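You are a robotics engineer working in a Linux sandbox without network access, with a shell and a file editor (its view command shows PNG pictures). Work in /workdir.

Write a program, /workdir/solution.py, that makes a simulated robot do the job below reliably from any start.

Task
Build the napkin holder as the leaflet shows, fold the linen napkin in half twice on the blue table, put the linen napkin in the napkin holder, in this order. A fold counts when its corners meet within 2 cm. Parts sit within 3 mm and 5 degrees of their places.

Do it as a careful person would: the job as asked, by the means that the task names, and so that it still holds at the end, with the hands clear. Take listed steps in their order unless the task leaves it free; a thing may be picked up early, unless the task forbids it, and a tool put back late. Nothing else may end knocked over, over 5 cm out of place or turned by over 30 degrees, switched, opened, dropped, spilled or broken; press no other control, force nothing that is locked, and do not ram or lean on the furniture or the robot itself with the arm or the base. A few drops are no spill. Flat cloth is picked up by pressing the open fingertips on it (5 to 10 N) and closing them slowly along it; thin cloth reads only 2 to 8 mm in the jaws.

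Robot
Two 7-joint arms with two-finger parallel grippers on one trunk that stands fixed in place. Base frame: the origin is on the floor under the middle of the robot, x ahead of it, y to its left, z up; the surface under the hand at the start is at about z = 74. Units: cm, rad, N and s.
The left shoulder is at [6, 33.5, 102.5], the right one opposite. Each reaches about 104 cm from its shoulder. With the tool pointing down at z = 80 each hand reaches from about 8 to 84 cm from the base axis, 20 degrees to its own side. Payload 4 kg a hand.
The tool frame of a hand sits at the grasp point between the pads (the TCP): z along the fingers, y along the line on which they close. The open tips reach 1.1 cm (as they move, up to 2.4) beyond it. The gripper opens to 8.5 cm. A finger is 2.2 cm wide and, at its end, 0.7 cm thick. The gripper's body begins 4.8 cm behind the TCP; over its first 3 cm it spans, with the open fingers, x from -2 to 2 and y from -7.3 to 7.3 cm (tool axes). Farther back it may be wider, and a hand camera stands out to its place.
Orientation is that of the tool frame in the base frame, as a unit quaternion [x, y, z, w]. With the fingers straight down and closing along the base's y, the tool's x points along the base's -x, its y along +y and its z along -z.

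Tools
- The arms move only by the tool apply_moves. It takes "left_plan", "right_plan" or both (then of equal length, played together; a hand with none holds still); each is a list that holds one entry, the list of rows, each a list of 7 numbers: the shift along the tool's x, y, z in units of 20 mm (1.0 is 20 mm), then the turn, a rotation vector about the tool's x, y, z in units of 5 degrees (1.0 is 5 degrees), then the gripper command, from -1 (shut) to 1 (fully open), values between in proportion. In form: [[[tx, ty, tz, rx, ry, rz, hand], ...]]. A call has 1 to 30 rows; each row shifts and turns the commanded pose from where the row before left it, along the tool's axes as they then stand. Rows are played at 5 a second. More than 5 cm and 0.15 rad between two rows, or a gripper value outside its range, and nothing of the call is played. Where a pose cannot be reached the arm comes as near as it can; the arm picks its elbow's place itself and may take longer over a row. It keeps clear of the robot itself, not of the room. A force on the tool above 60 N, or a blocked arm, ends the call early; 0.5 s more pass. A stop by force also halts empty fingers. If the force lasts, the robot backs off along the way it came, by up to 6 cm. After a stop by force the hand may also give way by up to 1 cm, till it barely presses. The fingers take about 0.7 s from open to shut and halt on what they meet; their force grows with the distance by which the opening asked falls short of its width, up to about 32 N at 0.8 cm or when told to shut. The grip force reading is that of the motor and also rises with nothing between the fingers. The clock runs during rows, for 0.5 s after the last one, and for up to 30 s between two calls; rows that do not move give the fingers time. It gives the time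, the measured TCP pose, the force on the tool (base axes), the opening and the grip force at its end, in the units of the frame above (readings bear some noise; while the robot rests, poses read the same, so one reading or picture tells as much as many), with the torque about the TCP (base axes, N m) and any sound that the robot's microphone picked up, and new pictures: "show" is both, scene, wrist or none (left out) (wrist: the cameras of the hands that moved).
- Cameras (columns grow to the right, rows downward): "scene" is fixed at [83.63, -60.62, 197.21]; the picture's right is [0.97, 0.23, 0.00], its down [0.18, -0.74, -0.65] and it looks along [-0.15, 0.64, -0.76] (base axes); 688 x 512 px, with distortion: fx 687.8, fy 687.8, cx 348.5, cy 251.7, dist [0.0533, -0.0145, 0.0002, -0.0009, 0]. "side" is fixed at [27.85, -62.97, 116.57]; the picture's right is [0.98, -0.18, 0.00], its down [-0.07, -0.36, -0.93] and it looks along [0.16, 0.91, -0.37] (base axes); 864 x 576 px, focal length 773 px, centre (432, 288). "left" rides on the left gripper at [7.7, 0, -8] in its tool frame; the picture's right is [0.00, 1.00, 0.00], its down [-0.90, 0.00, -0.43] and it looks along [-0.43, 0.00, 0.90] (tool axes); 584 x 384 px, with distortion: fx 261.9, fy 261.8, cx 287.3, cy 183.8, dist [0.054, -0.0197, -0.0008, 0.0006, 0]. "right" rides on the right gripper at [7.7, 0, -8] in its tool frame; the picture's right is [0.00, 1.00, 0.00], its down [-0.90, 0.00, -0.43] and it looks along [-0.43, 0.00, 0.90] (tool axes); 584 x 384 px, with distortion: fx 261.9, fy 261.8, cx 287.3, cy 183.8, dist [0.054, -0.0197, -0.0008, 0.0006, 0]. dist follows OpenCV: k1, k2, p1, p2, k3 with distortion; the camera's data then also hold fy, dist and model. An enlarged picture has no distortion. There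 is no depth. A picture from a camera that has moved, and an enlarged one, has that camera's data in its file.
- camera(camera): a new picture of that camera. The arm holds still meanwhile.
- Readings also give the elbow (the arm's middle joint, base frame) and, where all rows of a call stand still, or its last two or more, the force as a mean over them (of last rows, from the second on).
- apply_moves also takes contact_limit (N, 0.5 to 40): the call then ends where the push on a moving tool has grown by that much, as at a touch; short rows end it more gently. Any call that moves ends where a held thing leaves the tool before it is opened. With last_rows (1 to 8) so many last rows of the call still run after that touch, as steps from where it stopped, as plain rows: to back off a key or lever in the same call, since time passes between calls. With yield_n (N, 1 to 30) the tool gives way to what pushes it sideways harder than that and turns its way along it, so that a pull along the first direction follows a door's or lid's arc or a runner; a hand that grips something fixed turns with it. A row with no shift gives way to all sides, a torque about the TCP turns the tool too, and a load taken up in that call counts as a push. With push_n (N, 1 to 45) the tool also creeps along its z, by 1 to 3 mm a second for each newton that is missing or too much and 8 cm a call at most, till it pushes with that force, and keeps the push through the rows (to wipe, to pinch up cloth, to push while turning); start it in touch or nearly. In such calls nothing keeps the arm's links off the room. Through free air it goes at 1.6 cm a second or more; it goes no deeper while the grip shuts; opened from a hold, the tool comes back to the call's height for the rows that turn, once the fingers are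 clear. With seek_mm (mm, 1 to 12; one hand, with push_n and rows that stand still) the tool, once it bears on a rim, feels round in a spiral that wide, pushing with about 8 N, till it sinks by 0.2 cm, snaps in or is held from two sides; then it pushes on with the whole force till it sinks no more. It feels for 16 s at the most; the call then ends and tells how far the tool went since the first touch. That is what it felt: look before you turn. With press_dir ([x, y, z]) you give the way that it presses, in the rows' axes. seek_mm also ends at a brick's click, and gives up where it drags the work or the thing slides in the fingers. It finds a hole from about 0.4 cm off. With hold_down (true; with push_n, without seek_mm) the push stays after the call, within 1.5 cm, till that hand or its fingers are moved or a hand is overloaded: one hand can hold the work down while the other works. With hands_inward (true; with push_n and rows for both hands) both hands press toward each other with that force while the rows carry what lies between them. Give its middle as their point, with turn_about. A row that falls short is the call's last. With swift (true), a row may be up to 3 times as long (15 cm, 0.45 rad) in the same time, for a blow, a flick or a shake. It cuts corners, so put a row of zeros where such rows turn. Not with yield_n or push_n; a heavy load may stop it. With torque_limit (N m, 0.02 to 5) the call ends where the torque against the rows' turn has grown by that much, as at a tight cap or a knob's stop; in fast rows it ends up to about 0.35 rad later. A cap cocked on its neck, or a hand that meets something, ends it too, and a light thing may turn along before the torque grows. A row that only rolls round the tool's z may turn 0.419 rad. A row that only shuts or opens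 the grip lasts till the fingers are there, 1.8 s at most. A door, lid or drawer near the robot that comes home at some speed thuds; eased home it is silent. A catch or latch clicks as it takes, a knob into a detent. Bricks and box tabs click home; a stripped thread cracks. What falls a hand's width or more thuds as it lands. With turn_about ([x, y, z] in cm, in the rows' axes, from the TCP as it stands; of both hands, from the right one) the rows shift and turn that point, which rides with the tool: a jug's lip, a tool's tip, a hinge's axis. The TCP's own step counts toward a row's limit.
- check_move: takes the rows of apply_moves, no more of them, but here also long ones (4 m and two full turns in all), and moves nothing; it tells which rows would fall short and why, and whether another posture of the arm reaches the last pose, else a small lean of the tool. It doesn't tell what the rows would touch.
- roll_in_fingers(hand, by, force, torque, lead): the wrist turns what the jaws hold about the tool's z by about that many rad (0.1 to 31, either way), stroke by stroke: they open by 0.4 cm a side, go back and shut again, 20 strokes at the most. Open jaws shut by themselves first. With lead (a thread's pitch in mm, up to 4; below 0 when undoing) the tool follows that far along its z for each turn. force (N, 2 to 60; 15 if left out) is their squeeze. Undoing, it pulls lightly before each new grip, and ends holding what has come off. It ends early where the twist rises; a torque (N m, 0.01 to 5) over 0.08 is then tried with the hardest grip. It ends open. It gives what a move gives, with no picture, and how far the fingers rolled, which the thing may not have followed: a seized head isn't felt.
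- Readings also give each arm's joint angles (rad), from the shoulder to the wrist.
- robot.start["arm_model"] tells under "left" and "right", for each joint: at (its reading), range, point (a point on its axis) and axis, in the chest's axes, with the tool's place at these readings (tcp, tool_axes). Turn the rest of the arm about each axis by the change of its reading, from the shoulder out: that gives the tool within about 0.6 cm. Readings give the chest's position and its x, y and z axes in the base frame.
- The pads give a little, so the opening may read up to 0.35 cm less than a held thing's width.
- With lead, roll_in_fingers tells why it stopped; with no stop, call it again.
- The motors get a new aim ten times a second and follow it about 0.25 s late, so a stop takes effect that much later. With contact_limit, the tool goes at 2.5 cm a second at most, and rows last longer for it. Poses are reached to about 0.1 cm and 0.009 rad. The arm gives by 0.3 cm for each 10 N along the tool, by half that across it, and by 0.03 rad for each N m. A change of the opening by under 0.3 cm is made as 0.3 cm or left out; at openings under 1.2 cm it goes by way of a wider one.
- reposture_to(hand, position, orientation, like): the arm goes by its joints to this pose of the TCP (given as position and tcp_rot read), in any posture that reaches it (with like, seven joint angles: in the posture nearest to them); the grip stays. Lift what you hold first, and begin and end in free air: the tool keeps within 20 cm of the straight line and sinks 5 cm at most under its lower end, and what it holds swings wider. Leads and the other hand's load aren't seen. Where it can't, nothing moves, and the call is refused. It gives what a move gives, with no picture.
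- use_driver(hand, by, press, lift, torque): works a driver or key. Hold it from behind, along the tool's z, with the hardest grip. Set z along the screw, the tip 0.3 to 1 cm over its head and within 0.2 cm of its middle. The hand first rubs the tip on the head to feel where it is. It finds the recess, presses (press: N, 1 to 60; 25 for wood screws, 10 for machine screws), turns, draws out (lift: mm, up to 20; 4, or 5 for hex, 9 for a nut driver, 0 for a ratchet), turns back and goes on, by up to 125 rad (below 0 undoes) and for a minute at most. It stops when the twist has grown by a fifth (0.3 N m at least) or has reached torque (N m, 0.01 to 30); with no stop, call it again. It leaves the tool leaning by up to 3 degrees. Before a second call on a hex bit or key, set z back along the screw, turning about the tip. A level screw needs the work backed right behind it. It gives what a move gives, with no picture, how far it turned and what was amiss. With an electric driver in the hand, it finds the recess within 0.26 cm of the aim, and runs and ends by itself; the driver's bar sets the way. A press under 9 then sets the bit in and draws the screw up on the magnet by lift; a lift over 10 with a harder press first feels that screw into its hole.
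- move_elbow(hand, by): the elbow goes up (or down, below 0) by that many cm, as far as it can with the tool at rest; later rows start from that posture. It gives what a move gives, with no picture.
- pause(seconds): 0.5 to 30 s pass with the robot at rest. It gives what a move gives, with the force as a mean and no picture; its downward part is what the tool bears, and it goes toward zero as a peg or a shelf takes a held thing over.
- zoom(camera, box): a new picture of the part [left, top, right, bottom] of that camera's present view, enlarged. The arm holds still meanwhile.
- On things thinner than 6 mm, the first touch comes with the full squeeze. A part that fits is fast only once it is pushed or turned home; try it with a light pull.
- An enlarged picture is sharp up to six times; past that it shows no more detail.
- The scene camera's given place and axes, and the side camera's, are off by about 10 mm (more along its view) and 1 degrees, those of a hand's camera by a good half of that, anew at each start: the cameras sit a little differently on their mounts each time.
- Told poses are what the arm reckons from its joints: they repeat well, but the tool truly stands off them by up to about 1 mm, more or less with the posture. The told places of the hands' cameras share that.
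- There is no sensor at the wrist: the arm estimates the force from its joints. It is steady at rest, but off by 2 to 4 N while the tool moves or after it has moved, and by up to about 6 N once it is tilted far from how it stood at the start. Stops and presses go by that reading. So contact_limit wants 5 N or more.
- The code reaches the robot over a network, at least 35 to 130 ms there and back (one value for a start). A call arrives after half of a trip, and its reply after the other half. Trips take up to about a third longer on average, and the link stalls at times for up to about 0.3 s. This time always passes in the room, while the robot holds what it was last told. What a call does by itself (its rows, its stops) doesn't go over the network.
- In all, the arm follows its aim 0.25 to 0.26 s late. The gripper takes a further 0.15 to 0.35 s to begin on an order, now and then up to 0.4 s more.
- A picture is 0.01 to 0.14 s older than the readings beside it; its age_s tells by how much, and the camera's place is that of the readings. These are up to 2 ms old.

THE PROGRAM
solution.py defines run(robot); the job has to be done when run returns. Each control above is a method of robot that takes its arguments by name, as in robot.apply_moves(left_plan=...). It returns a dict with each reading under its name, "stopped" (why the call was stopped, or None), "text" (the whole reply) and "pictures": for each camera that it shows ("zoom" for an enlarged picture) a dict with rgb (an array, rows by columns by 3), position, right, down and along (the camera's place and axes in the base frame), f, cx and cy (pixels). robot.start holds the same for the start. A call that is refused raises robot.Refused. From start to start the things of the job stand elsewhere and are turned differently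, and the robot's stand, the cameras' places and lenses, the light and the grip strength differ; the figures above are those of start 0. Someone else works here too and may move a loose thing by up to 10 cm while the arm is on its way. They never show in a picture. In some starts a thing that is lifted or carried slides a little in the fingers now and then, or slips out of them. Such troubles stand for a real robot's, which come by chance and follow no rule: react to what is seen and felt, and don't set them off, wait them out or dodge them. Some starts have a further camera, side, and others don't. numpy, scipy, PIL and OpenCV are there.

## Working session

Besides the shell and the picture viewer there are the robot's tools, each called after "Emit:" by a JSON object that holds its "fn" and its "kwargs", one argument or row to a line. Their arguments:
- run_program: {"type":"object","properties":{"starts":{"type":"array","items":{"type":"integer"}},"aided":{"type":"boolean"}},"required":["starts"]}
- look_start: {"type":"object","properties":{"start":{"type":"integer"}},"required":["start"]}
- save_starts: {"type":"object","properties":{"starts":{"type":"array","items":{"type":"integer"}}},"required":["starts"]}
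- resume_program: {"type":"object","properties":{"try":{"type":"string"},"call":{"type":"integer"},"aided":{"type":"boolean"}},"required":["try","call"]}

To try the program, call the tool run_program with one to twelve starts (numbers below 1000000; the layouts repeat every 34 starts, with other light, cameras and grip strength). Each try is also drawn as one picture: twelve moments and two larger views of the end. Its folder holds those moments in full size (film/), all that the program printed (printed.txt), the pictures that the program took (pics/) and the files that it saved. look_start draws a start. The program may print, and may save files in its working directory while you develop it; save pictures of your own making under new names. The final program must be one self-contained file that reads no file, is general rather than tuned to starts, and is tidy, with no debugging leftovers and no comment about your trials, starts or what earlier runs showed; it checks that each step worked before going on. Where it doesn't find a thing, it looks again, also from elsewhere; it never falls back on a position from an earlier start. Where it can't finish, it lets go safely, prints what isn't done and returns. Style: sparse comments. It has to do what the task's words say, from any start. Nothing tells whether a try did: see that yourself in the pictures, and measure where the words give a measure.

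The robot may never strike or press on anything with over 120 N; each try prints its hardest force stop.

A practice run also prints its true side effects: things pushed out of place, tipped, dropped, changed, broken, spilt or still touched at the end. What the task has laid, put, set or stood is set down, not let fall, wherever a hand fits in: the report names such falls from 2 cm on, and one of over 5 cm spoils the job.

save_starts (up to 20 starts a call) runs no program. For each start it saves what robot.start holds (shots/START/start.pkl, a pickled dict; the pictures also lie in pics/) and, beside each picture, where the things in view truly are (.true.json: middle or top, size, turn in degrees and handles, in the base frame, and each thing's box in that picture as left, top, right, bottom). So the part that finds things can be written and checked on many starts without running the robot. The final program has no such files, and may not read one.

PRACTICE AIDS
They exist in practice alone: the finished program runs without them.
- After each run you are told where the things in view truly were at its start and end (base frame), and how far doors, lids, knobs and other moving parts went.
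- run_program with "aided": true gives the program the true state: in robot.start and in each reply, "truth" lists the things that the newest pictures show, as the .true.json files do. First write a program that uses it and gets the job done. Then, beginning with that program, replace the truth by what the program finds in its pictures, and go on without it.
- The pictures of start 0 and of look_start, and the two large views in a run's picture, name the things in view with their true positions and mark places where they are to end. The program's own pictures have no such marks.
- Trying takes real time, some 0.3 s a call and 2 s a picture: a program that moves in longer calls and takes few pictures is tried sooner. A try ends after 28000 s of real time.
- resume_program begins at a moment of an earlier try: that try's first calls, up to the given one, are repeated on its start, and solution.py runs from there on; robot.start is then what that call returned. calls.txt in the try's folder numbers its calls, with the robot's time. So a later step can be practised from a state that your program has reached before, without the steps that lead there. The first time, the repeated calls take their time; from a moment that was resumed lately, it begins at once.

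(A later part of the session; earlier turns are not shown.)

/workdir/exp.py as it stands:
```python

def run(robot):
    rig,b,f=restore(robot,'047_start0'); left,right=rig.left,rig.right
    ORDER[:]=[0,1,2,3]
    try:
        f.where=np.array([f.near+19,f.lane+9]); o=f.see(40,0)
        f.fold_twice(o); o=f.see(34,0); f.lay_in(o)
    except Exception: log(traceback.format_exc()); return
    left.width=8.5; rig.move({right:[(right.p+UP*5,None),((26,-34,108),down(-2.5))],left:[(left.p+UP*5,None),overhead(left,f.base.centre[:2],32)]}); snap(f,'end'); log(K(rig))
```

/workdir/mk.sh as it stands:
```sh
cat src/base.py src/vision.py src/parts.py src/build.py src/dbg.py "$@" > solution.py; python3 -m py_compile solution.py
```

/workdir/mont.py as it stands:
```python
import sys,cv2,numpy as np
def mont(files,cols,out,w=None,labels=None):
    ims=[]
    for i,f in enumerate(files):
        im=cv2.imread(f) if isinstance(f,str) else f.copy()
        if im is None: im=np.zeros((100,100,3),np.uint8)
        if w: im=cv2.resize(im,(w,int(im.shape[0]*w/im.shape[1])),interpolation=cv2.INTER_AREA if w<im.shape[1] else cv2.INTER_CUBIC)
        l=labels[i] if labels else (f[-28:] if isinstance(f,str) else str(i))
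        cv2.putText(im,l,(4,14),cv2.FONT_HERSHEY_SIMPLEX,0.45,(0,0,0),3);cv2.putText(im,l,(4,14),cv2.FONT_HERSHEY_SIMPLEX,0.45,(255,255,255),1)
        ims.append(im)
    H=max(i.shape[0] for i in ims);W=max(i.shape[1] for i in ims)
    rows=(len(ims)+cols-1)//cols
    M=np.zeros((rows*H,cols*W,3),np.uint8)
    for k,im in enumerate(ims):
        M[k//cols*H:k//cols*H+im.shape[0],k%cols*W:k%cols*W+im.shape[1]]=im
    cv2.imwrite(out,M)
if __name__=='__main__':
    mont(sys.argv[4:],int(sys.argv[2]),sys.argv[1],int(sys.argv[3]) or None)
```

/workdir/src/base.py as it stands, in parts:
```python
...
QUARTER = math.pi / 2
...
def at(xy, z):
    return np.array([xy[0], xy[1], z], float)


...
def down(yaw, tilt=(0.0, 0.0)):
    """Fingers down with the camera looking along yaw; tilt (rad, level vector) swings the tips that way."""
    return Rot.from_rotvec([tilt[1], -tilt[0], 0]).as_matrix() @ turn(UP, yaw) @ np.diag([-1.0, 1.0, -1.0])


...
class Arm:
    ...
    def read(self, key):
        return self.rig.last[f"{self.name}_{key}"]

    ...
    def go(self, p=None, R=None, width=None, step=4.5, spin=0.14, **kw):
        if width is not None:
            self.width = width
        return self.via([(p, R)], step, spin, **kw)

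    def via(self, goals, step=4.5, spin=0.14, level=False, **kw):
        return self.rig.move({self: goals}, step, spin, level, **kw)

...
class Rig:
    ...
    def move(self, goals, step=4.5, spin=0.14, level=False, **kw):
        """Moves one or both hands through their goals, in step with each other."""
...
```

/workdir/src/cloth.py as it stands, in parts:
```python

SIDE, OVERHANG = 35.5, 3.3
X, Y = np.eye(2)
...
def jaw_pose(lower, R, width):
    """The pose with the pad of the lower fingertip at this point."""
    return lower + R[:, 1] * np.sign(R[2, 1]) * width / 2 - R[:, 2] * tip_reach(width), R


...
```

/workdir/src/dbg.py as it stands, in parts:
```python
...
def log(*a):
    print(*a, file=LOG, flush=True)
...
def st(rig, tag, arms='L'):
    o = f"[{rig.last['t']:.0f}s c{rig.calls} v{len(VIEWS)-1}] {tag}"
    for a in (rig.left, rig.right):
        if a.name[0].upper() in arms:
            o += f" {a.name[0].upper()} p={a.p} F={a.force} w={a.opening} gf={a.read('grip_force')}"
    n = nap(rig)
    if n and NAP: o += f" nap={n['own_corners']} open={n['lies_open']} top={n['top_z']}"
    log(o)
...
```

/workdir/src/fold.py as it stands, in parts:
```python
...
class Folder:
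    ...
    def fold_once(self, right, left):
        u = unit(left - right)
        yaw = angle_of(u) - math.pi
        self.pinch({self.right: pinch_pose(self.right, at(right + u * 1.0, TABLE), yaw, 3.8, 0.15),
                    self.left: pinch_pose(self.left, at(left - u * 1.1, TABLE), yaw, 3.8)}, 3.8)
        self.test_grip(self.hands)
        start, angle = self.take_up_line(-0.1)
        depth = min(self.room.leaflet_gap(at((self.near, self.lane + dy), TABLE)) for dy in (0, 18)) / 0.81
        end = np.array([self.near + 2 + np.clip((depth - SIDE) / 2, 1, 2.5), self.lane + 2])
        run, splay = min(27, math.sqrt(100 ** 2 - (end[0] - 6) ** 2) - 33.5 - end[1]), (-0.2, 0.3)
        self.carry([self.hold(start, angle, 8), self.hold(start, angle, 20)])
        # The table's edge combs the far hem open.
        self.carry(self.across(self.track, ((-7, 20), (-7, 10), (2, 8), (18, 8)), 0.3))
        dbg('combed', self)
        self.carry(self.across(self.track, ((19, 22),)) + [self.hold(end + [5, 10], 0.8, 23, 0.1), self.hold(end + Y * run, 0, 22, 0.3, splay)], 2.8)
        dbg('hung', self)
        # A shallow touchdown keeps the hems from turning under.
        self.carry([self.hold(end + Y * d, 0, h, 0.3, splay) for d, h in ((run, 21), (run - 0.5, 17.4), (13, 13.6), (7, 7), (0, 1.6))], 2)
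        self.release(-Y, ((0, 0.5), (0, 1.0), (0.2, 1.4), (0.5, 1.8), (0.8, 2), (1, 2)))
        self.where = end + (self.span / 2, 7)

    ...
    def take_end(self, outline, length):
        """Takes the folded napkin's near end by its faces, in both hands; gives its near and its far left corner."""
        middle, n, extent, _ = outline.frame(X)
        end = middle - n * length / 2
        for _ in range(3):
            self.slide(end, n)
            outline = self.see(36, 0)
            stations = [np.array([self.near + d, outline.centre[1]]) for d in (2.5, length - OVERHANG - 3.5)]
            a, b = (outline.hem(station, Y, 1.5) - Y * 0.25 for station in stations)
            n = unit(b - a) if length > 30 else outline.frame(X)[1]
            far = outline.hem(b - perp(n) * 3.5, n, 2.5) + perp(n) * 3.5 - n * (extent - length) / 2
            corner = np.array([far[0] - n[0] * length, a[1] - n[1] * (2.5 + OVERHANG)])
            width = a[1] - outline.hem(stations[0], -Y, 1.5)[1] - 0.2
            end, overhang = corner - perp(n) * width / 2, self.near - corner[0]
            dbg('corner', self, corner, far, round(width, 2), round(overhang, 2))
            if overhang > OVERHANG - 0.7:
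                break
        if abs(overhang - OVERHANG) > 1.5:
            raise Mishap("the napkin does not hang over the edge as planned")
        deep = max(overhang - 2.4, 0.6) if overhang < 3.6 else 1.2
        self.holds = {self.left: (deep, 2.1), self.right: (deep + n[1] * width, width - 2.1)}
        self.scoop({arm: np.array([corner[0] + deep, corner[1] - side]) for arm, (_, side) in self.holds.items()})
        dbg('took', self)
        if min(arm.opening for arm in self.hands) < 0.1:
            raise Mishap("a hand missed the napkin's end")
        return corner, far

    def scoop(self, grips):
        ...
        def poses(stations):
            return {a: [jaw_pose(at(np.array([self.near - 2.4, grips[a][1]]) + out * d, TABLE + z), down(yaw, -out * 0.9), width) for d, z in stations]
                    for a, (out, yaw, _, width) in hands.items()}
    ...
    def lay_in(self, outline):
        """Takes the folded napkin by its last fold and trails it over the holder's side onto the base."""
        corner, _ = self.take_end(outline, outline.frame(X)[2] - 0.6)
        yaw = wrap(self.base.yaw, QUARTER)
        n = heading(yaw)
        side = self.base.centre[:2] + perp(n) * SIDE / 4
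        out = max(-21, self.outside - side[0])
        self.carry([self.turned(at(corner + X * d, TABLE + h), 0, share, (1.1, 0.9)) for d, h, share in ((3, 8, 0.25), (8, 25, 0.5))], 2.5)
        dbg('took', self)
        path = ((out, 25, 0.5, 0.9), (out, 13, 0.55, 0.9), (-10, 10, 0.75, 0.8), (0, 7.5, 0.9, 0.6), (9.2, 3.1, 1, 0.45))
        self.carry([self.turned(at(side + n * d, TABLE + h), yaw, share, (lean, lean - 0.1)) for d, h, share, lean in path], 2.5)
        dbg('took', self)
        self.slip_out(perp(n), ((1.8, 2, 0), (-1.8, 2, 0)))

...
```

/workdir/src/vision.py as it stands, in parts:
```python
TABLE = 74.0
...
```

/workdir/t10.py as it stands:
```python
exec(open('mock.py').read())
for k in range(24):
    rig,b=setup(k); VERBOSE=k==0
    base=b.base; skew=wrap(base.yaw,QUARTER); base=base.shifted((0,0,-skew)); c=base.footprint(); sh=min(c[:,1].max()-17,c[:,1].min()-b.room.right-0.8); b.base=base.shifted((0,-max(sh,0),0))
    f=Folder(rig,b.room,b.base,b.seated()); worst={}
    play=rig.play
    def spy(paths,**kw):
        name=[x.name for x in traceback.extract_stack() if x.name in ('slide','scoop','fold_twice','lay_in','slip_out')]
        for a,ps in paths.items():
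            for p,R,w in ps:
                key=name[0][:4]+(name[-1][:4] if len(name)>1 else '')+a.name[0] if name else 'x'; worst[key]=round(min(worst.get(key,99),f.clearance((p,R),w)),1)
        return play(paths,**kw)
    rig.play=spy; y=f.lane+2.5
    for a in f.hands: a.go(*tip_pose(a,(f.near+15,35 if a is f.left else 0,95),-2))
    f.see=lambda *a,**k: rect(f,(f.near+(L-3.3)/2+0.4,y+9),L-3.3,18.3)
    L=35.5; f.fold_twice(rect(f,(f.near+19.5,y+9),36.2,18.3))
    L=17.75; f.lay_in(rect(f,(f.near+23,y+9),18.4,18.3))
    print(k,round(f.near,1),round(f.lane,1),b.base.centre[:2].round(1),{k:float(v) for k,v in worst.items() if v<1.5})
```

```bash
cd /workdir; for s in 27 0; do echo == $s; cut -c1-300 runs/054_start$s/log.txt; done; sh mk.sh src/cloth.py src/fold.py res.py exp.py
```

```text
== 27
[9s c2 v-1] top L p=[22.05 49.25 79.82] F=[-1.3  0.7 -0.2] w=7.51 gf=0.0
[10s c3 v-1] 0 None err [ 0.09 -0.02  0.02] L p=[22.19 49.28 77.86] F=[-1.7  1.1 -0.1] w=7.51 gf=0.1
[11s c4 v-1] -1.5 None err [-0.02 -0.    0.  ] L p=[22.08 49.3  76.34] F=[-2.1  0.1  0.4] w=7.51 gf=0.1
[12s c5 v-1] -2.5 None err [-0.02  0.01  0.06] L p=[22.08 49.31 75.4 ] F=[-1.6 -0.5 -0.1] w=7.51 gf=0.4
[13s c6 v-1] -3.2 None err [ 0.03  0.01 -0.05] L p=[22.13 49.31 74.59] F=[-2.   0.5  0.2] w=7.51 gf=0.0
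[14s c7 v-1] -3.9 None err [-0.    0.06  0.29] L p=[22.1  49.36 74.23] F=[-2.6  1.3  8.2] w=7.51 gf=0.0
[15s c8 v-1] -4.6 stopped in row 1 (left hand): the force on the tool changed by as much as was asked; the commanded pose now lies on the row's line, as far along as the tool got err [0.01 0.04 0.94] L p=[22.11 49.34 74.18] F=[-2.1  0.7  3.3] w=7.51 gf=0.3
[22s c12 v0] top R p=[22.12 26.97 79.57] F=[-1.4  0.  -1.5] w=6.04 gf=0.0
[23s c13 v0] 0 None err [-0.01 -0.01 -0.05] R p=[22.09 26.88 77.47] F=[-0.7 -0.2 -1.3] w=6.04 gf=0.1
[24s c14 v0] -1.5 None err [-0.03  0.03  0.02] R p=[22.07 26.92 76.04] F=[-0.8  0.9 -1.7] w=6.04 gf=0.1
[25s c15 v0] -2.5 None err [ 0.02 -0.11 -0.01] R p=[22.12 26.78 75.01] F=[-2.7 -1.2  0.8] w=6.0 gf=0.0
[26s c16 v0] -3.2 None err [-0.07  0.02  0.14] R p=[22.03 26.91 74.46] F=[-3.3 -0.3  2.5] w=6.0 gf=0.1
[27s c17 v0] -3.9 stopped in row 1 (right hand): the force on the tool changed by as much as was asked; the commanded pose now lies on the row's line, as far along as the tool got err [-0.1   0.07  0.65] R p=[22.   26.96 74.27] F=[-3.  -0.3 -1. ] w=6.04 gf=0.2
== 0
[9s c2 v-1] top L p=[32.08 44.76 79.82] F=[-1.3 -0.1 -0.6] w=7.52 gf=0.1
[10s c3 v-1] 0 None err [-0.05  0.03  0.01] L p=[32.05 44.83 77.85] F=[ 0.3 -0.9  1.4] w=7.52 gf=0.0
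[12s c4 v-1] -1.5 None err [0.07 0.01 0.02] L p=[32.17 44.81 76.36] F=[0.4 1.  1.1] w=7.52 gf=0.0
[13s c5 v-1] -2.5 None err [-0.02  0.06  0.  ] L p=[32.08 44.86 75.34] F=[0.3 0.4 3.3] w=7.52 gf=0.1
[14s c6 v-1] -3.2 None err [-0.05 -0.04  0.02] L p=[32.05 44.76 74.66] F=[-0.1 -1.4  3.7] w=7.52 gf=0.0
[14s c7 v-1] -3.9 None err [0.03 0.03 0.16] L p=[32.13 44.83 74.1 ] F=[ 0.1 -2.6  9.8] w=7.52 gf=0.1
[16s c8 v-1] -4.6 stopped in row 1 (left hand): the force on the tool changed by as much as was asked; the commanded pose now lies on the row's line, as far along as the tool got err [-0.    0.04  0.81] L p=[32.1  44.84 74.05] F=[0.3 0.1 4.5] w=7.52 gf=0.0
[23s c12 v0] top R p=[32.14 22.44 79.59] F=[-1.8 -0.5  0.2] w=6.05 gf=0.1
[25s c13 v0] 0 None err [-0.02 -0.01 -0.05] R p=[32.08 22.38 77.47] F=[-2.5  0.9 -0.7] w=6.05 gf=0.0
[26s c14 v0] -1.5 None err [ 0.11 -0.05  0.05] R p=[32.21 22.34 76.07] F=[-1.3  1.2 -0.8] w=6.05 gf=0.1
[27s c15 v0] -2.5 None err [-0.14  0.05  0.02] R p=[31.96 22.44 75.04] F=[-1.3  1.6 -2.2] w=6.05 gf=0.0
[28s c16 v0] -3.2 None err [-0.1  0.  -0. ] R p=[32.   22.39 74.32] F=[-3.   1.6  1.7] w=6.01 gf=0.0
[29s c17 v0] -3.9 stopped in row 1 (right hand): the force on the tool changed by as much as was asked; the commanded pose now lies on the row's line, as far along as the tool got err [-0.14  0.01  0.27] R p=[31.96 22.4  73.89] F=[-5.6 -0.3 -1.1] w=6.05 gf=0.3
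```

```bash
cd /workdir && ls runs/054_start0/pics runs/054_start27/pics | head -30; python3 - <<'E'
import cv2,glob,numpy as np
ims=[]
for f in sorted(glob.glob('/workdir/runs/054_start0/pics/*scene.png'))[-2:]:
    im=cv2.imread(f)[130:370,60:380]; ims.append(cv2.resize(im,None,fx=2.5,fy=2.5,interpolation=cv2.INTER_CUBIC))
top=np.hstack(ims)
b=np.hstack([cv2.resize(cv2.imread(f'/workdir/runs/054_start0/v00{k}.png'),(800,526)) for k in (0,1)])
cv2.imwrite('/workdir/v/m.png',np.vstack([top,b]))
E
```

```text
runs/054_start0/pics:
000_left.json
000_left.png
000_right.json
000_right.png
000_scene.json
000_scene.png
000_side.json
000_side.png
011_scene.json
011_scene.png
012_left.json
012_left.png
022_scene.json
022_scene.png
023_right.json
023_right.png

runs/054_start27/pics:
000_left.json
000_left.png
000_right.json
000_right.png
000_scene.json
000_scene.png
000_side.json
000_side.png
011_scene.json
011_scene.png
012_left.json
```

View /workdir/v/m.png

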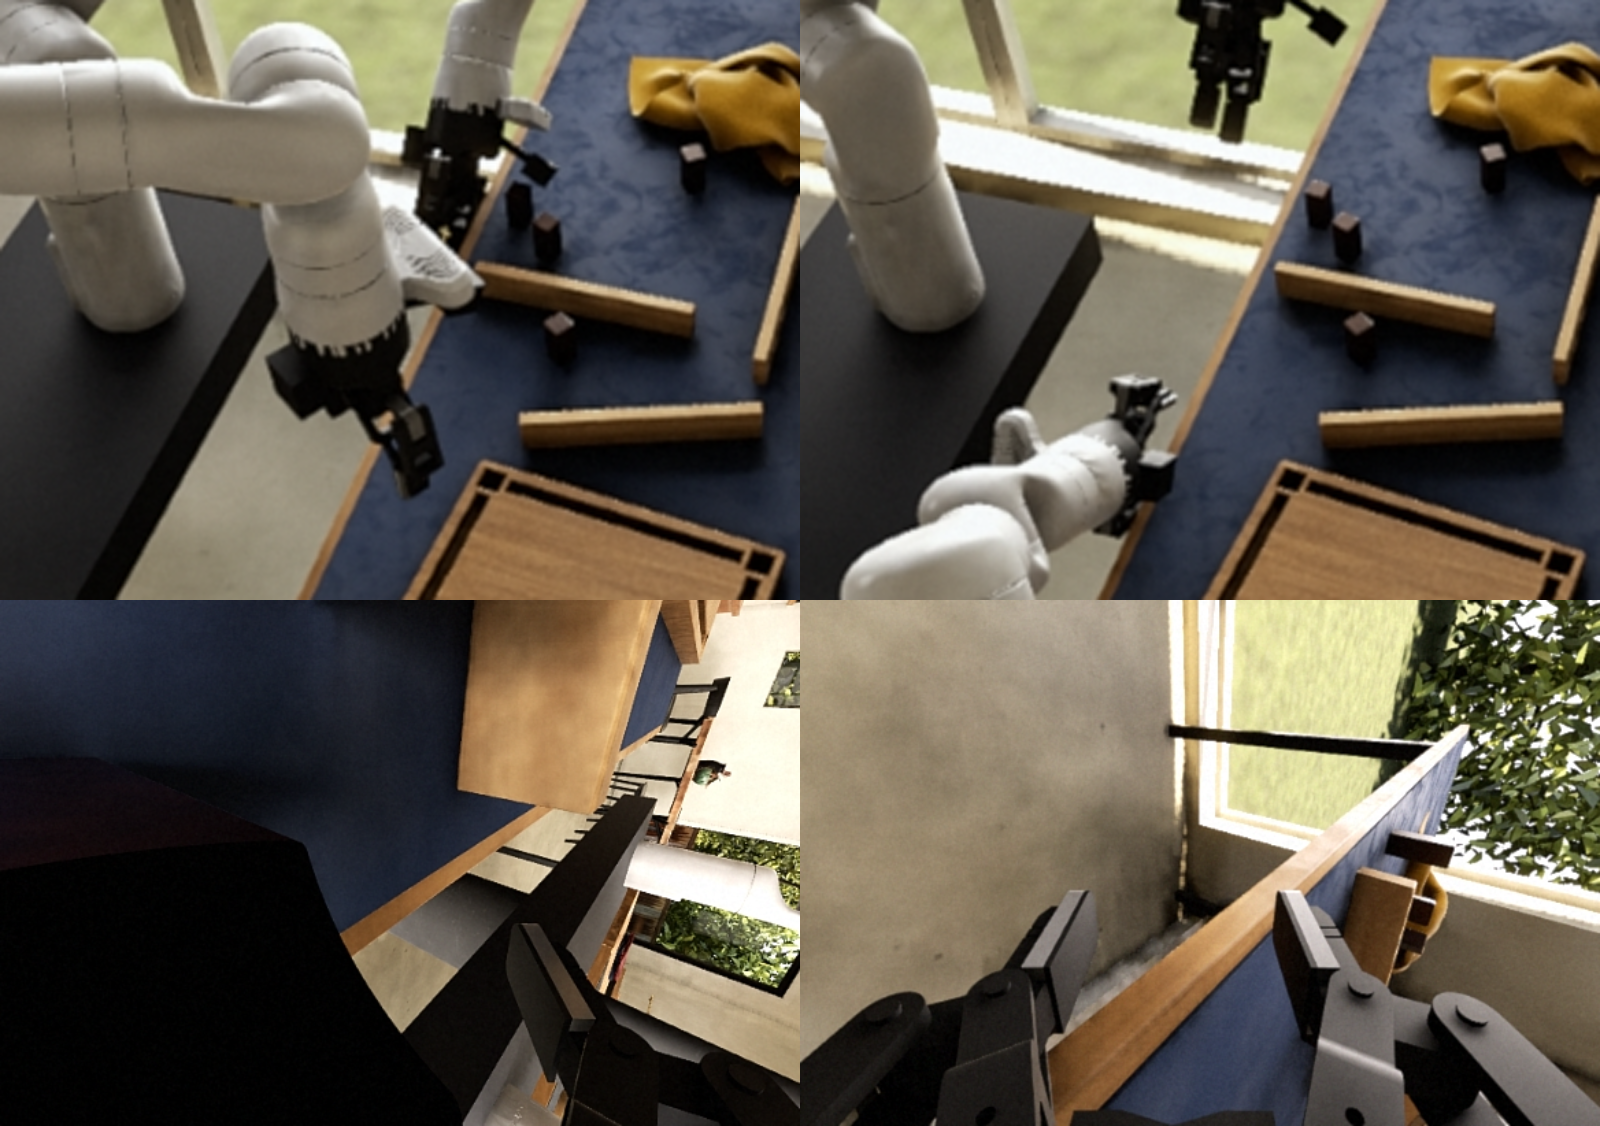

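```bash
cd /workdir && cat > exp_reach.py <<'E'

def run(robot):
    rig=Rig(robot); left,right=rig.left,rig.right; near=34.5
    rig.move({left:[(at((near+10,60),100),down(-QUARTER))],right:[(at((near+10,5),100),down(-2.2))]})
    for a,out,yaw,w,yy in ((left,Y,-math.pi,7.5,60),(right,-Y,0,6.0,24)):
        for off in (2.5,2.8,3.1):
            a.width=w; P=lambda z,dy=0: jaw_pose(at(np.array([near-off,yy])-out*dy,TABLE+z),down(yaw,-out*0.9),w)
            a.via([P(14),P(-1)]); st(rig,f'top {off}',a.name[0].upper())
            for z in (-2.5,-3.2,-3.9,-4.6,-5.3):
                r=a.go(*P(z),step=1.0,contact_limit=12); log(f'{z} {bool(r)} err {a.p-P(z)[0]} z {a.p[2]} F {a.force}')
                if r: break
        a.via([P(14)])
E
sh mk.sh src/cloth.py src/fold.py exp_reach.py
```

```text
(no output)
```

Emit:
{"fn": "run_program", "kwargs": {
  "starts": [0],
  "aided": true
}}

```text
start 0: the program ran to its end; ended at 57 s after 38 calls; force stops 0; side effects: none; picture: runs/055_start0/film.png
truly, at the start (base frame, cm): napkin holder middle [56.6, 6.3, 74.9], turned -6.0 degrees; corner post middle [38.2, 51.1, 76.4], turned 84.0 degrees; corner post middle [47.1, 35.6, 76.4], turned -125.0 degrees; corner post middle [53.5, 60.1, 76.4], turned 125.0 degrees; corner post middle [42.2, 47.5, 76.4], turned -111.0 degrees; side slat middle [56.8, 28.4, 75.8], turned -163.0 degrees; side slat middle [47.7, 41.4, 75.8], turned 179.0 degrees; side slat middle [65.4, 47.4, 75.8], turned -89.0 degrees; linen napkin middle [57.0, 71.2, 76.2], its own corners [[57.9, 68.5, 74.6], [64.5, 63.5, 74.9], [65.4, 71.6, 77.6], [42.3, 77.5, 74.2]], 24% lying open; blue table top [68.5, 49.0, 74.0], turned 180.0 degrees; napkin holder top [56.6,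 6.3, 75.8], turned -6.0 degrees
truly, at the end (base frame, cm): napkin holder middle [56.6, 6.3, 74.9], turned -6.0 degrees; corner post middle [38.2, 51.1, 76.4], turned 84.0 degrees; corner post middle [47.1, 35.6, 76.4], turned -125.0 degrees; corner post middle [53.5, 60.1, 76.4], turned 125.0 degrees; corner post middle [42.2, 47.5, 76.4], turned -111.0 degrees; side slat middle [56.8, 28.4, 75.8], turned -163.0 degrees; side slat middle [47.7, 41.4, 75.8], turned 179.0 degrees; side slat middle [65.4, 47.4, 75.8], turned -89.0 degrees; linen napkin middle [57.0, 71.2, 76.2], its own corners [[57.9, 68.5, 74.6], [64.5, 63.5, 74.9], [65.4, 71.6, 77.6], [42.3, 77.5, 74.2]], 24% lying open; blue table top [68.5, 49.0, 74.0], turned 180.0 degrees; napkin holder top [56.6, 6.3, 75.8], turned -6.0 degrees
```

```bash
cd /workdir; cut -c1-300 runs/055_start0/log.txt
```

```text
[9s c2 v-1] top 2.5 L p=[32.06 58.77 76.7 ] F=[1.1 0.3 1.2] w=7.52 gf=0.1
-2.5 False err [-0.05 -0.02  0.07] z 75.41 F [ 0.8 -1.1  1.2]
-3.2 False err [0.03 0.03 0.04] z 74.68 F [ 1.1 -0.3  0.9]
-3.9 False err [-0.02  0.02  0.  ] z 73.94 F [0.3 0.  2.8]
-4.6 False err [-0.14 -0.01 -0.03] z 73.21 F [-2.9 -0.1  2. ]
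-5.3 True err [-0.11  0.02  0.56] z 73.1 F [-0.4  0.8  3.3]
[17s c8 v-1] top 2.8 L p=[31.85 58.81 76.81] F=[0.4 0.5 3.1] w=7.52 gf=0.0
-2.5 False err [ 0.05 -0.01  0.07] z 75.41 F [-1.  -0.1  1.9]
-3.2 False err [-0.01 -0.01  0.01] z 74.65 F [1.5 0.6 1.8]
-3.9 False err [-0.02  0.03  0.01] z 73.95 F [ 1.7 -0.5  0.9]
-4.6 False err [ 0.03  0.06 -0.05] z 73.19 F [ 0.6 -0.3  1.2]
-5.3 False err [-0.04 -0.09  0.02] z 72.56 F [-0.5  0.3  2.5]
[24s c14 v-1] top 3.1 L p=[31.44 58.84 76.83] F=[ 1.5 -0.2  1.7] w=7.52 gf=0.1
-2.5 False err [-0.01  0.05 -0.03] z 75.31 F [1.6 0.7 2.6]
-3.2 False err [-0.01 -0.07 -0.04] z 74.6 F [1.  0.6 1.6]
-3.9 False err [0.02 0.05 0.03] z 73.97 F [0.6 0.2 0.6]
-4.6 False err [-0.03 -0.   -0.04] z 73.2 F [ 1.  -0.2  2.9]
-5.3 False err [-0.04  0.01  0.03] z 72.57 F [ 1.  -2.1  2.1]
[36s c21 v-1] top 2.5 R p=[32.02 24.4  76.53] F=[-1.8  0.5 -1.1] w=6.05 gf=0.1
-2.5 False err [ 0.04 -0.02  0.06] z 75.08 F [-2.5  0.9  0. ]
-3.2 False err [ 0.    0.02 -0.05] z 74.27 F [-2.   1.9  0.5]
-3.9 False err [-0.11 -0.03  0.03] z 73.65 F [-1.8  2.  -0.8]
-4.6 True err [-0.14  0.07  0.38] z 73.3 F [-4.8  0.7 -2.3]
[43s c26 v-1] top 2.8 R p=[31.81 24.25 76.54] F=[-3.   0.3  0.2] w=6.05 gf=0.1
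-2.5 False err [ 0.04  0.04 -0.01] z 75.01 F [-2.2 -0.6  1.3]
-3.2 False err [0.   0.01 0.03] z 74.35 F [-0.8  2.6 -0.8]
-3.9 False err [ 0.03 -0.02  0.03] z 73.65 F [-1.3  1.5  1.1]
-4.6 False err [-0.04  0.07 -0.06] z 72.86 F [-1.4  3.2 -1.2]
-5.3 False err [ 0.05 -0.09  0.04] z 72.26 F [-0.5  2.  -2.1]
[50s c32 v-1] top 3.1 R p=[31.35 24.44 76.48] F=[-2.7  3.5  0.4] w=6.05 gf=0.1
-2.5 False err [ 0.   -0.02 -0.01] z 75.01 F [-2.3  1.6 -0.9]
-3.2 False err [ 0.06 -0.03 -0.  ] z 74.32 F [-3.1  2.5 -1.5]
-3.9 False err [-0.03 -0.08  0.03] z 73.65 F [-2.1  0.8 -2. ]
-4.6 False err [ 0.    0.08 -0.02] z 72.9 F [-2.1  1.2 -0.7]
-5.3 False err [0.02 0.04 0.02] z 72.24 F [-3.   0.8 -1. ]
```

```bash
cd /workdir && python3 - <<'E'
s=open('src/cloth.py').read()
s=s.replace("SIDE, OVERHANG = 35.5, 3.3","SIDE, OVERHANG = 35.5, 3.7")
open('src/cloth.py','w').write(s)
s=open('src/fold.py').read()
s=s.replace("deep = max(overhang - 2.4, 0.6) if overhang < 3.6 else 1.2","deep = np.clip(overhang - 2.9, 0.7, 1.2)")
s=s.replace("np.array([self.near - 2.4, grips[a][1]])","np.array([self.near - 2.9, grips[a][1]])")
s=s.replace("if overhang > OVERHANG - 0.7:","if overhang > OVERHANG - 0.6:")
s=s.replace("        out = max(-21, self.outside - side[0])\n","")
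s=s.replace("path = ((out, 25, 0.5, 0.9), (out, 13, 0.55, 0.9), (-10, 10, 0.75, 0.8), (0, 7.5, 0.9, 0.6), (9.2, 3.1, 1, 0.45))",
"path = ((-17.5, 25, 0.5, 0.9), (-17.5, 19.5, 0.5, 0.9), (-11, 17.5, 0.55, 0.9), (-4, 12.5, 0.75, 0.8), (2, 8, 0.9, 0.6), (9.2, 3.1, 1, 0.45))")
s=s.replace("self.lane + 2])\n        run, splay","self.lane + 4])\n        run, splay")
open('src/fold.py','w').write(s)
E
sed -i 's/(L-3.3)\/2+0.4,y+9),L-3.3/(L-3.7)\/2+0.4,y+9),L-3.7/' t10.py; sh mk.sh src/cloth.py src/fold.py res.py exp.py && python3 t10.py 2>&1 | cut -c1-170 | sed -n '1,2p;8p;11p'
```

```text
0 34.5 21.9 [56.6  5. ] {'foldr': 0.1, 'foldslipr': 0.3, 'lay_l': 0.9, 'lay_r': 1.1, 'lay_slipl': 0.9, 'lay_slipr': 1.0}
1 34.5 22.2 [53.2  5.3] {'foldr': -0.2, 'foldslipr': -0.1, 'lay_l': 0.9, 'lay_r': 1.1, 'lay_slipl': 0.9, 'lay_slipr': 1.0}
7 24.5 27.0 [43.5 10.1] {'foldr': 0.4, 'foldslipr': 0.6, 'lay_l': 0.9, 'lay_r': 1.1, 'lay_slipl': 0.9, 'lay_slipr': 1.0}
10 29.5 24.7 [45.4  5.3] {'foldslipr': 1.2, 'lay_l': 0.9, 'lay_r': 1.1, 'lay_slipl': 0.9, 'lay_slipr': 1.0}
```

Emit:
{"fn": "resume_program", "kwargs": {
  "try": "047_start0",
  "call": 219,
  "aided": true
}}

```text
start 0: the program ran to its end; ended at 565 s after 58 calls; force stops 0; side effects: none; picture: runs/056_start0/film.png
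truly, at the start (base frame, cm): napkin holder middle [56.6, 6.3, 74.9], turned -6.0 degrees; corner post middle [38.2, 51.1, 76.4], turned 84.0 degrees; corner post middle [47.1, 35.6, 76.4], turned -125.0 degrees; corner post middle [53.5, 60.1, 76.4], turned 125.0 degrees; corner post middle [42.2, 47.5, 76.4], turned -111.0 degrees; side slat middle [56.8, 28.4, 75.8], turned -163.0 degrees; side slat middle [47.7, 41.4, 75.8], turned 179.0 degrees; side slat middle [65.4, 47.4, 75.8], turned -89.0 degrees; linen napkin middle [57.0, 71.2, 76.2], its own corners [[57.9, 68.5, 74.6], [64.5, 63.5, 74.9], [65.4, 71.6, 77.6], [42.3, 77.5, 74.2]], 24% lying open; blue table top [68.5, 49.0, 74.0], turned 180.0 degrees; napkin holder top [56.6, 6.3, 75.8], turned -6.0 degrees
truly, at the end (base frame, cm): napkin holder middle [56.2, 6.6, 74.9], turned -7.0 degrees; corner post middle [42.5, -4.0, 77.0], turned 83.0 degrees; corner post middle [69.9, 17.1, 77.0], turned -97.0 degrees; corner post middle [66.8, -7.1, 77.0], turned 83.0 degrees; corner post middle [45.6, 20.2, 77.0], turned -97.0 degrees; side slat middle [68.3, 5.0, 76.7], turned -97.0 degrees; side slat middle [57.7, 18.6, 76.7], turned 173.0 degrees; side slat middle [44.1, 8.1, 76.7], turned -97.0 degrees; linen napkin middle [56.5, 4.9, 76.4], its own corners [[44.7, 5.0, 79.6], [55.2, 16.6, 75.9], [60.8, 17.4, 79.3], [45.0, 5.8, 79.7]], 32% lying open; blue table top [68.5, 49.0, 74.0], turned 180.0 degrees; napkin holder top [56.2, 6.6, 75.8], turned -7.0 degrees
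truly, parts that move: radio volume knob turns from 0 (shut) to 270 (open) degrees: 0 at the start, 0 to 0 on the way, 0 at the end
```

```bash
cd /workdir; cut -c1-300 runs/056_start0/log.txt; python3 mont.py v/m.png 3 530 runs/056_start0/v*.png
```

```text
[424s c2 v0] seen area 0.512 M [53.8  33.94] a -0.01 size 36.33 18.60 hidden 0 F1 near [0.5 0.2 0. ] far [0.5 0.3 0. ] z [74.1 74.1 74.1 74.1]
[438s c9 v1] seen area 0.465 M [51.8  33.95] a -0.00 size 33.21 18.30 hidden 91 F1 near [0.4 0.2 0.4] far [0.6 0.3 0. ] z [73.8 73.4 74.1 74.1]
[438s c9 v1] corner [32.44 42.55] [67.94 42.56] 17.4 2.06
[450s c16 v2] seen area 0.465 M [51.77 33.91] a -0.00 size 33.22 18.37 hidden 92 F1 near [0.4 0.2 0.4] far [0.6 0.3 0. ] z [73.8 73.4 74.1 74.1]
[450s c16 v2] corner [32.45 42.55] [67.95 42.57] 17.4 2.05
[462s c23 v3] seen area 0.454 M [51.4  33.85] a -0.01 size 32.59 18.16 hidden 91 F1 near [0.2 0.2 0.6] far [0.5 0.3 0. ] z [73.5 72.9 74.1 74.1]
[462s c23 v3] corner [31.72 42.59] [67.22 42.37] 17.4 2.78
[480s c28 v4] took w 0.21 0.21 tips [32.38 40.22 75.99] [32.41 27.29 75.17] K [[33.0,42.3,77.0],[32.4,42.0,76.8],[66.8,42.2,74.1],[67.3,42.5,74.1]] top 77.0
[488s c31 v5] took w 0.21 0.21 tips [66.09 40.26 75.07] [66.08 27.07 75.3 ] K [[65.0,42.2,76.3],[66.3,41.8,76.2],[67.7,42.5,74.1],[68.3,42.8,74.1]] top 77.2
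[497s c35 v6] seen area 0.272 M [60.58 32.07] a 0.04 size 18.38 19.78 hidden 0 F2 max 1.8 x [-0.   0.7 -0.6 -0. ] y [-0.7 -0.7  0.5  0.8] z [74.5 74.6 74.1 74.1] top 76.0
[514s c42 v7] seen area 0.204 M [42.25 32.24] a 0.00 size 14.10 19.63 hidden 113 F2 max 1.7 x [-0.1  0.5 -0.5  0.1] y [-0.6 -0.6  0.4  0.9] z [74.9 74.9 74.1 74.1] top 75.9
[514s c42 v7] corner [30.46 41.34] [48.24 41.8 ] 18.14 4.04
[531s c47 v8] took w 1.01 0.23 tips [31.54 39.06 75.07] [31.56 25.36 75.17] K [[47.9,40.7,74.5],[48.6,40.7,74.5],[47.3,41.8,74.1],[47.9,42.2,74.1]] top 76.7
[534s c49 v9] took w 0.23 0.21 tips [38.5  39.26 97.85] [38.54 25.4  97.72] K [[38.8,25.2,74.4],[38.9,38.3,79.5],[37.4,40.8,82.4],[37.0,24.6,74.7]] top 98.6
[551s c53 v10] took w 0.32 0.21 tips [64.99 12.15 77.2 ] [63.21 -1.36 77.07] K [[44.7,5.0,79.6],[55.3,16.6,75.9],[60.4,17.7,78.8],[45.0,5.7,79.7]] top 79.7
[565s c58 v11] end w 8.53 1.99 tips [56.17  6.91 96.93] [ 26.02 -33.97 105.75] j7 -2.00 0.47 K [[44.7,5.0,79.6],[55.2,16.6,75.9],[60.8,17.4,79.3],[45.0,5.8,79.7]] top 79.9
F1 near [-10.5 -11.6   3.7] far [-15.8 -11.6   0.4] z [79.6 75.9 79.3 79.7]
```

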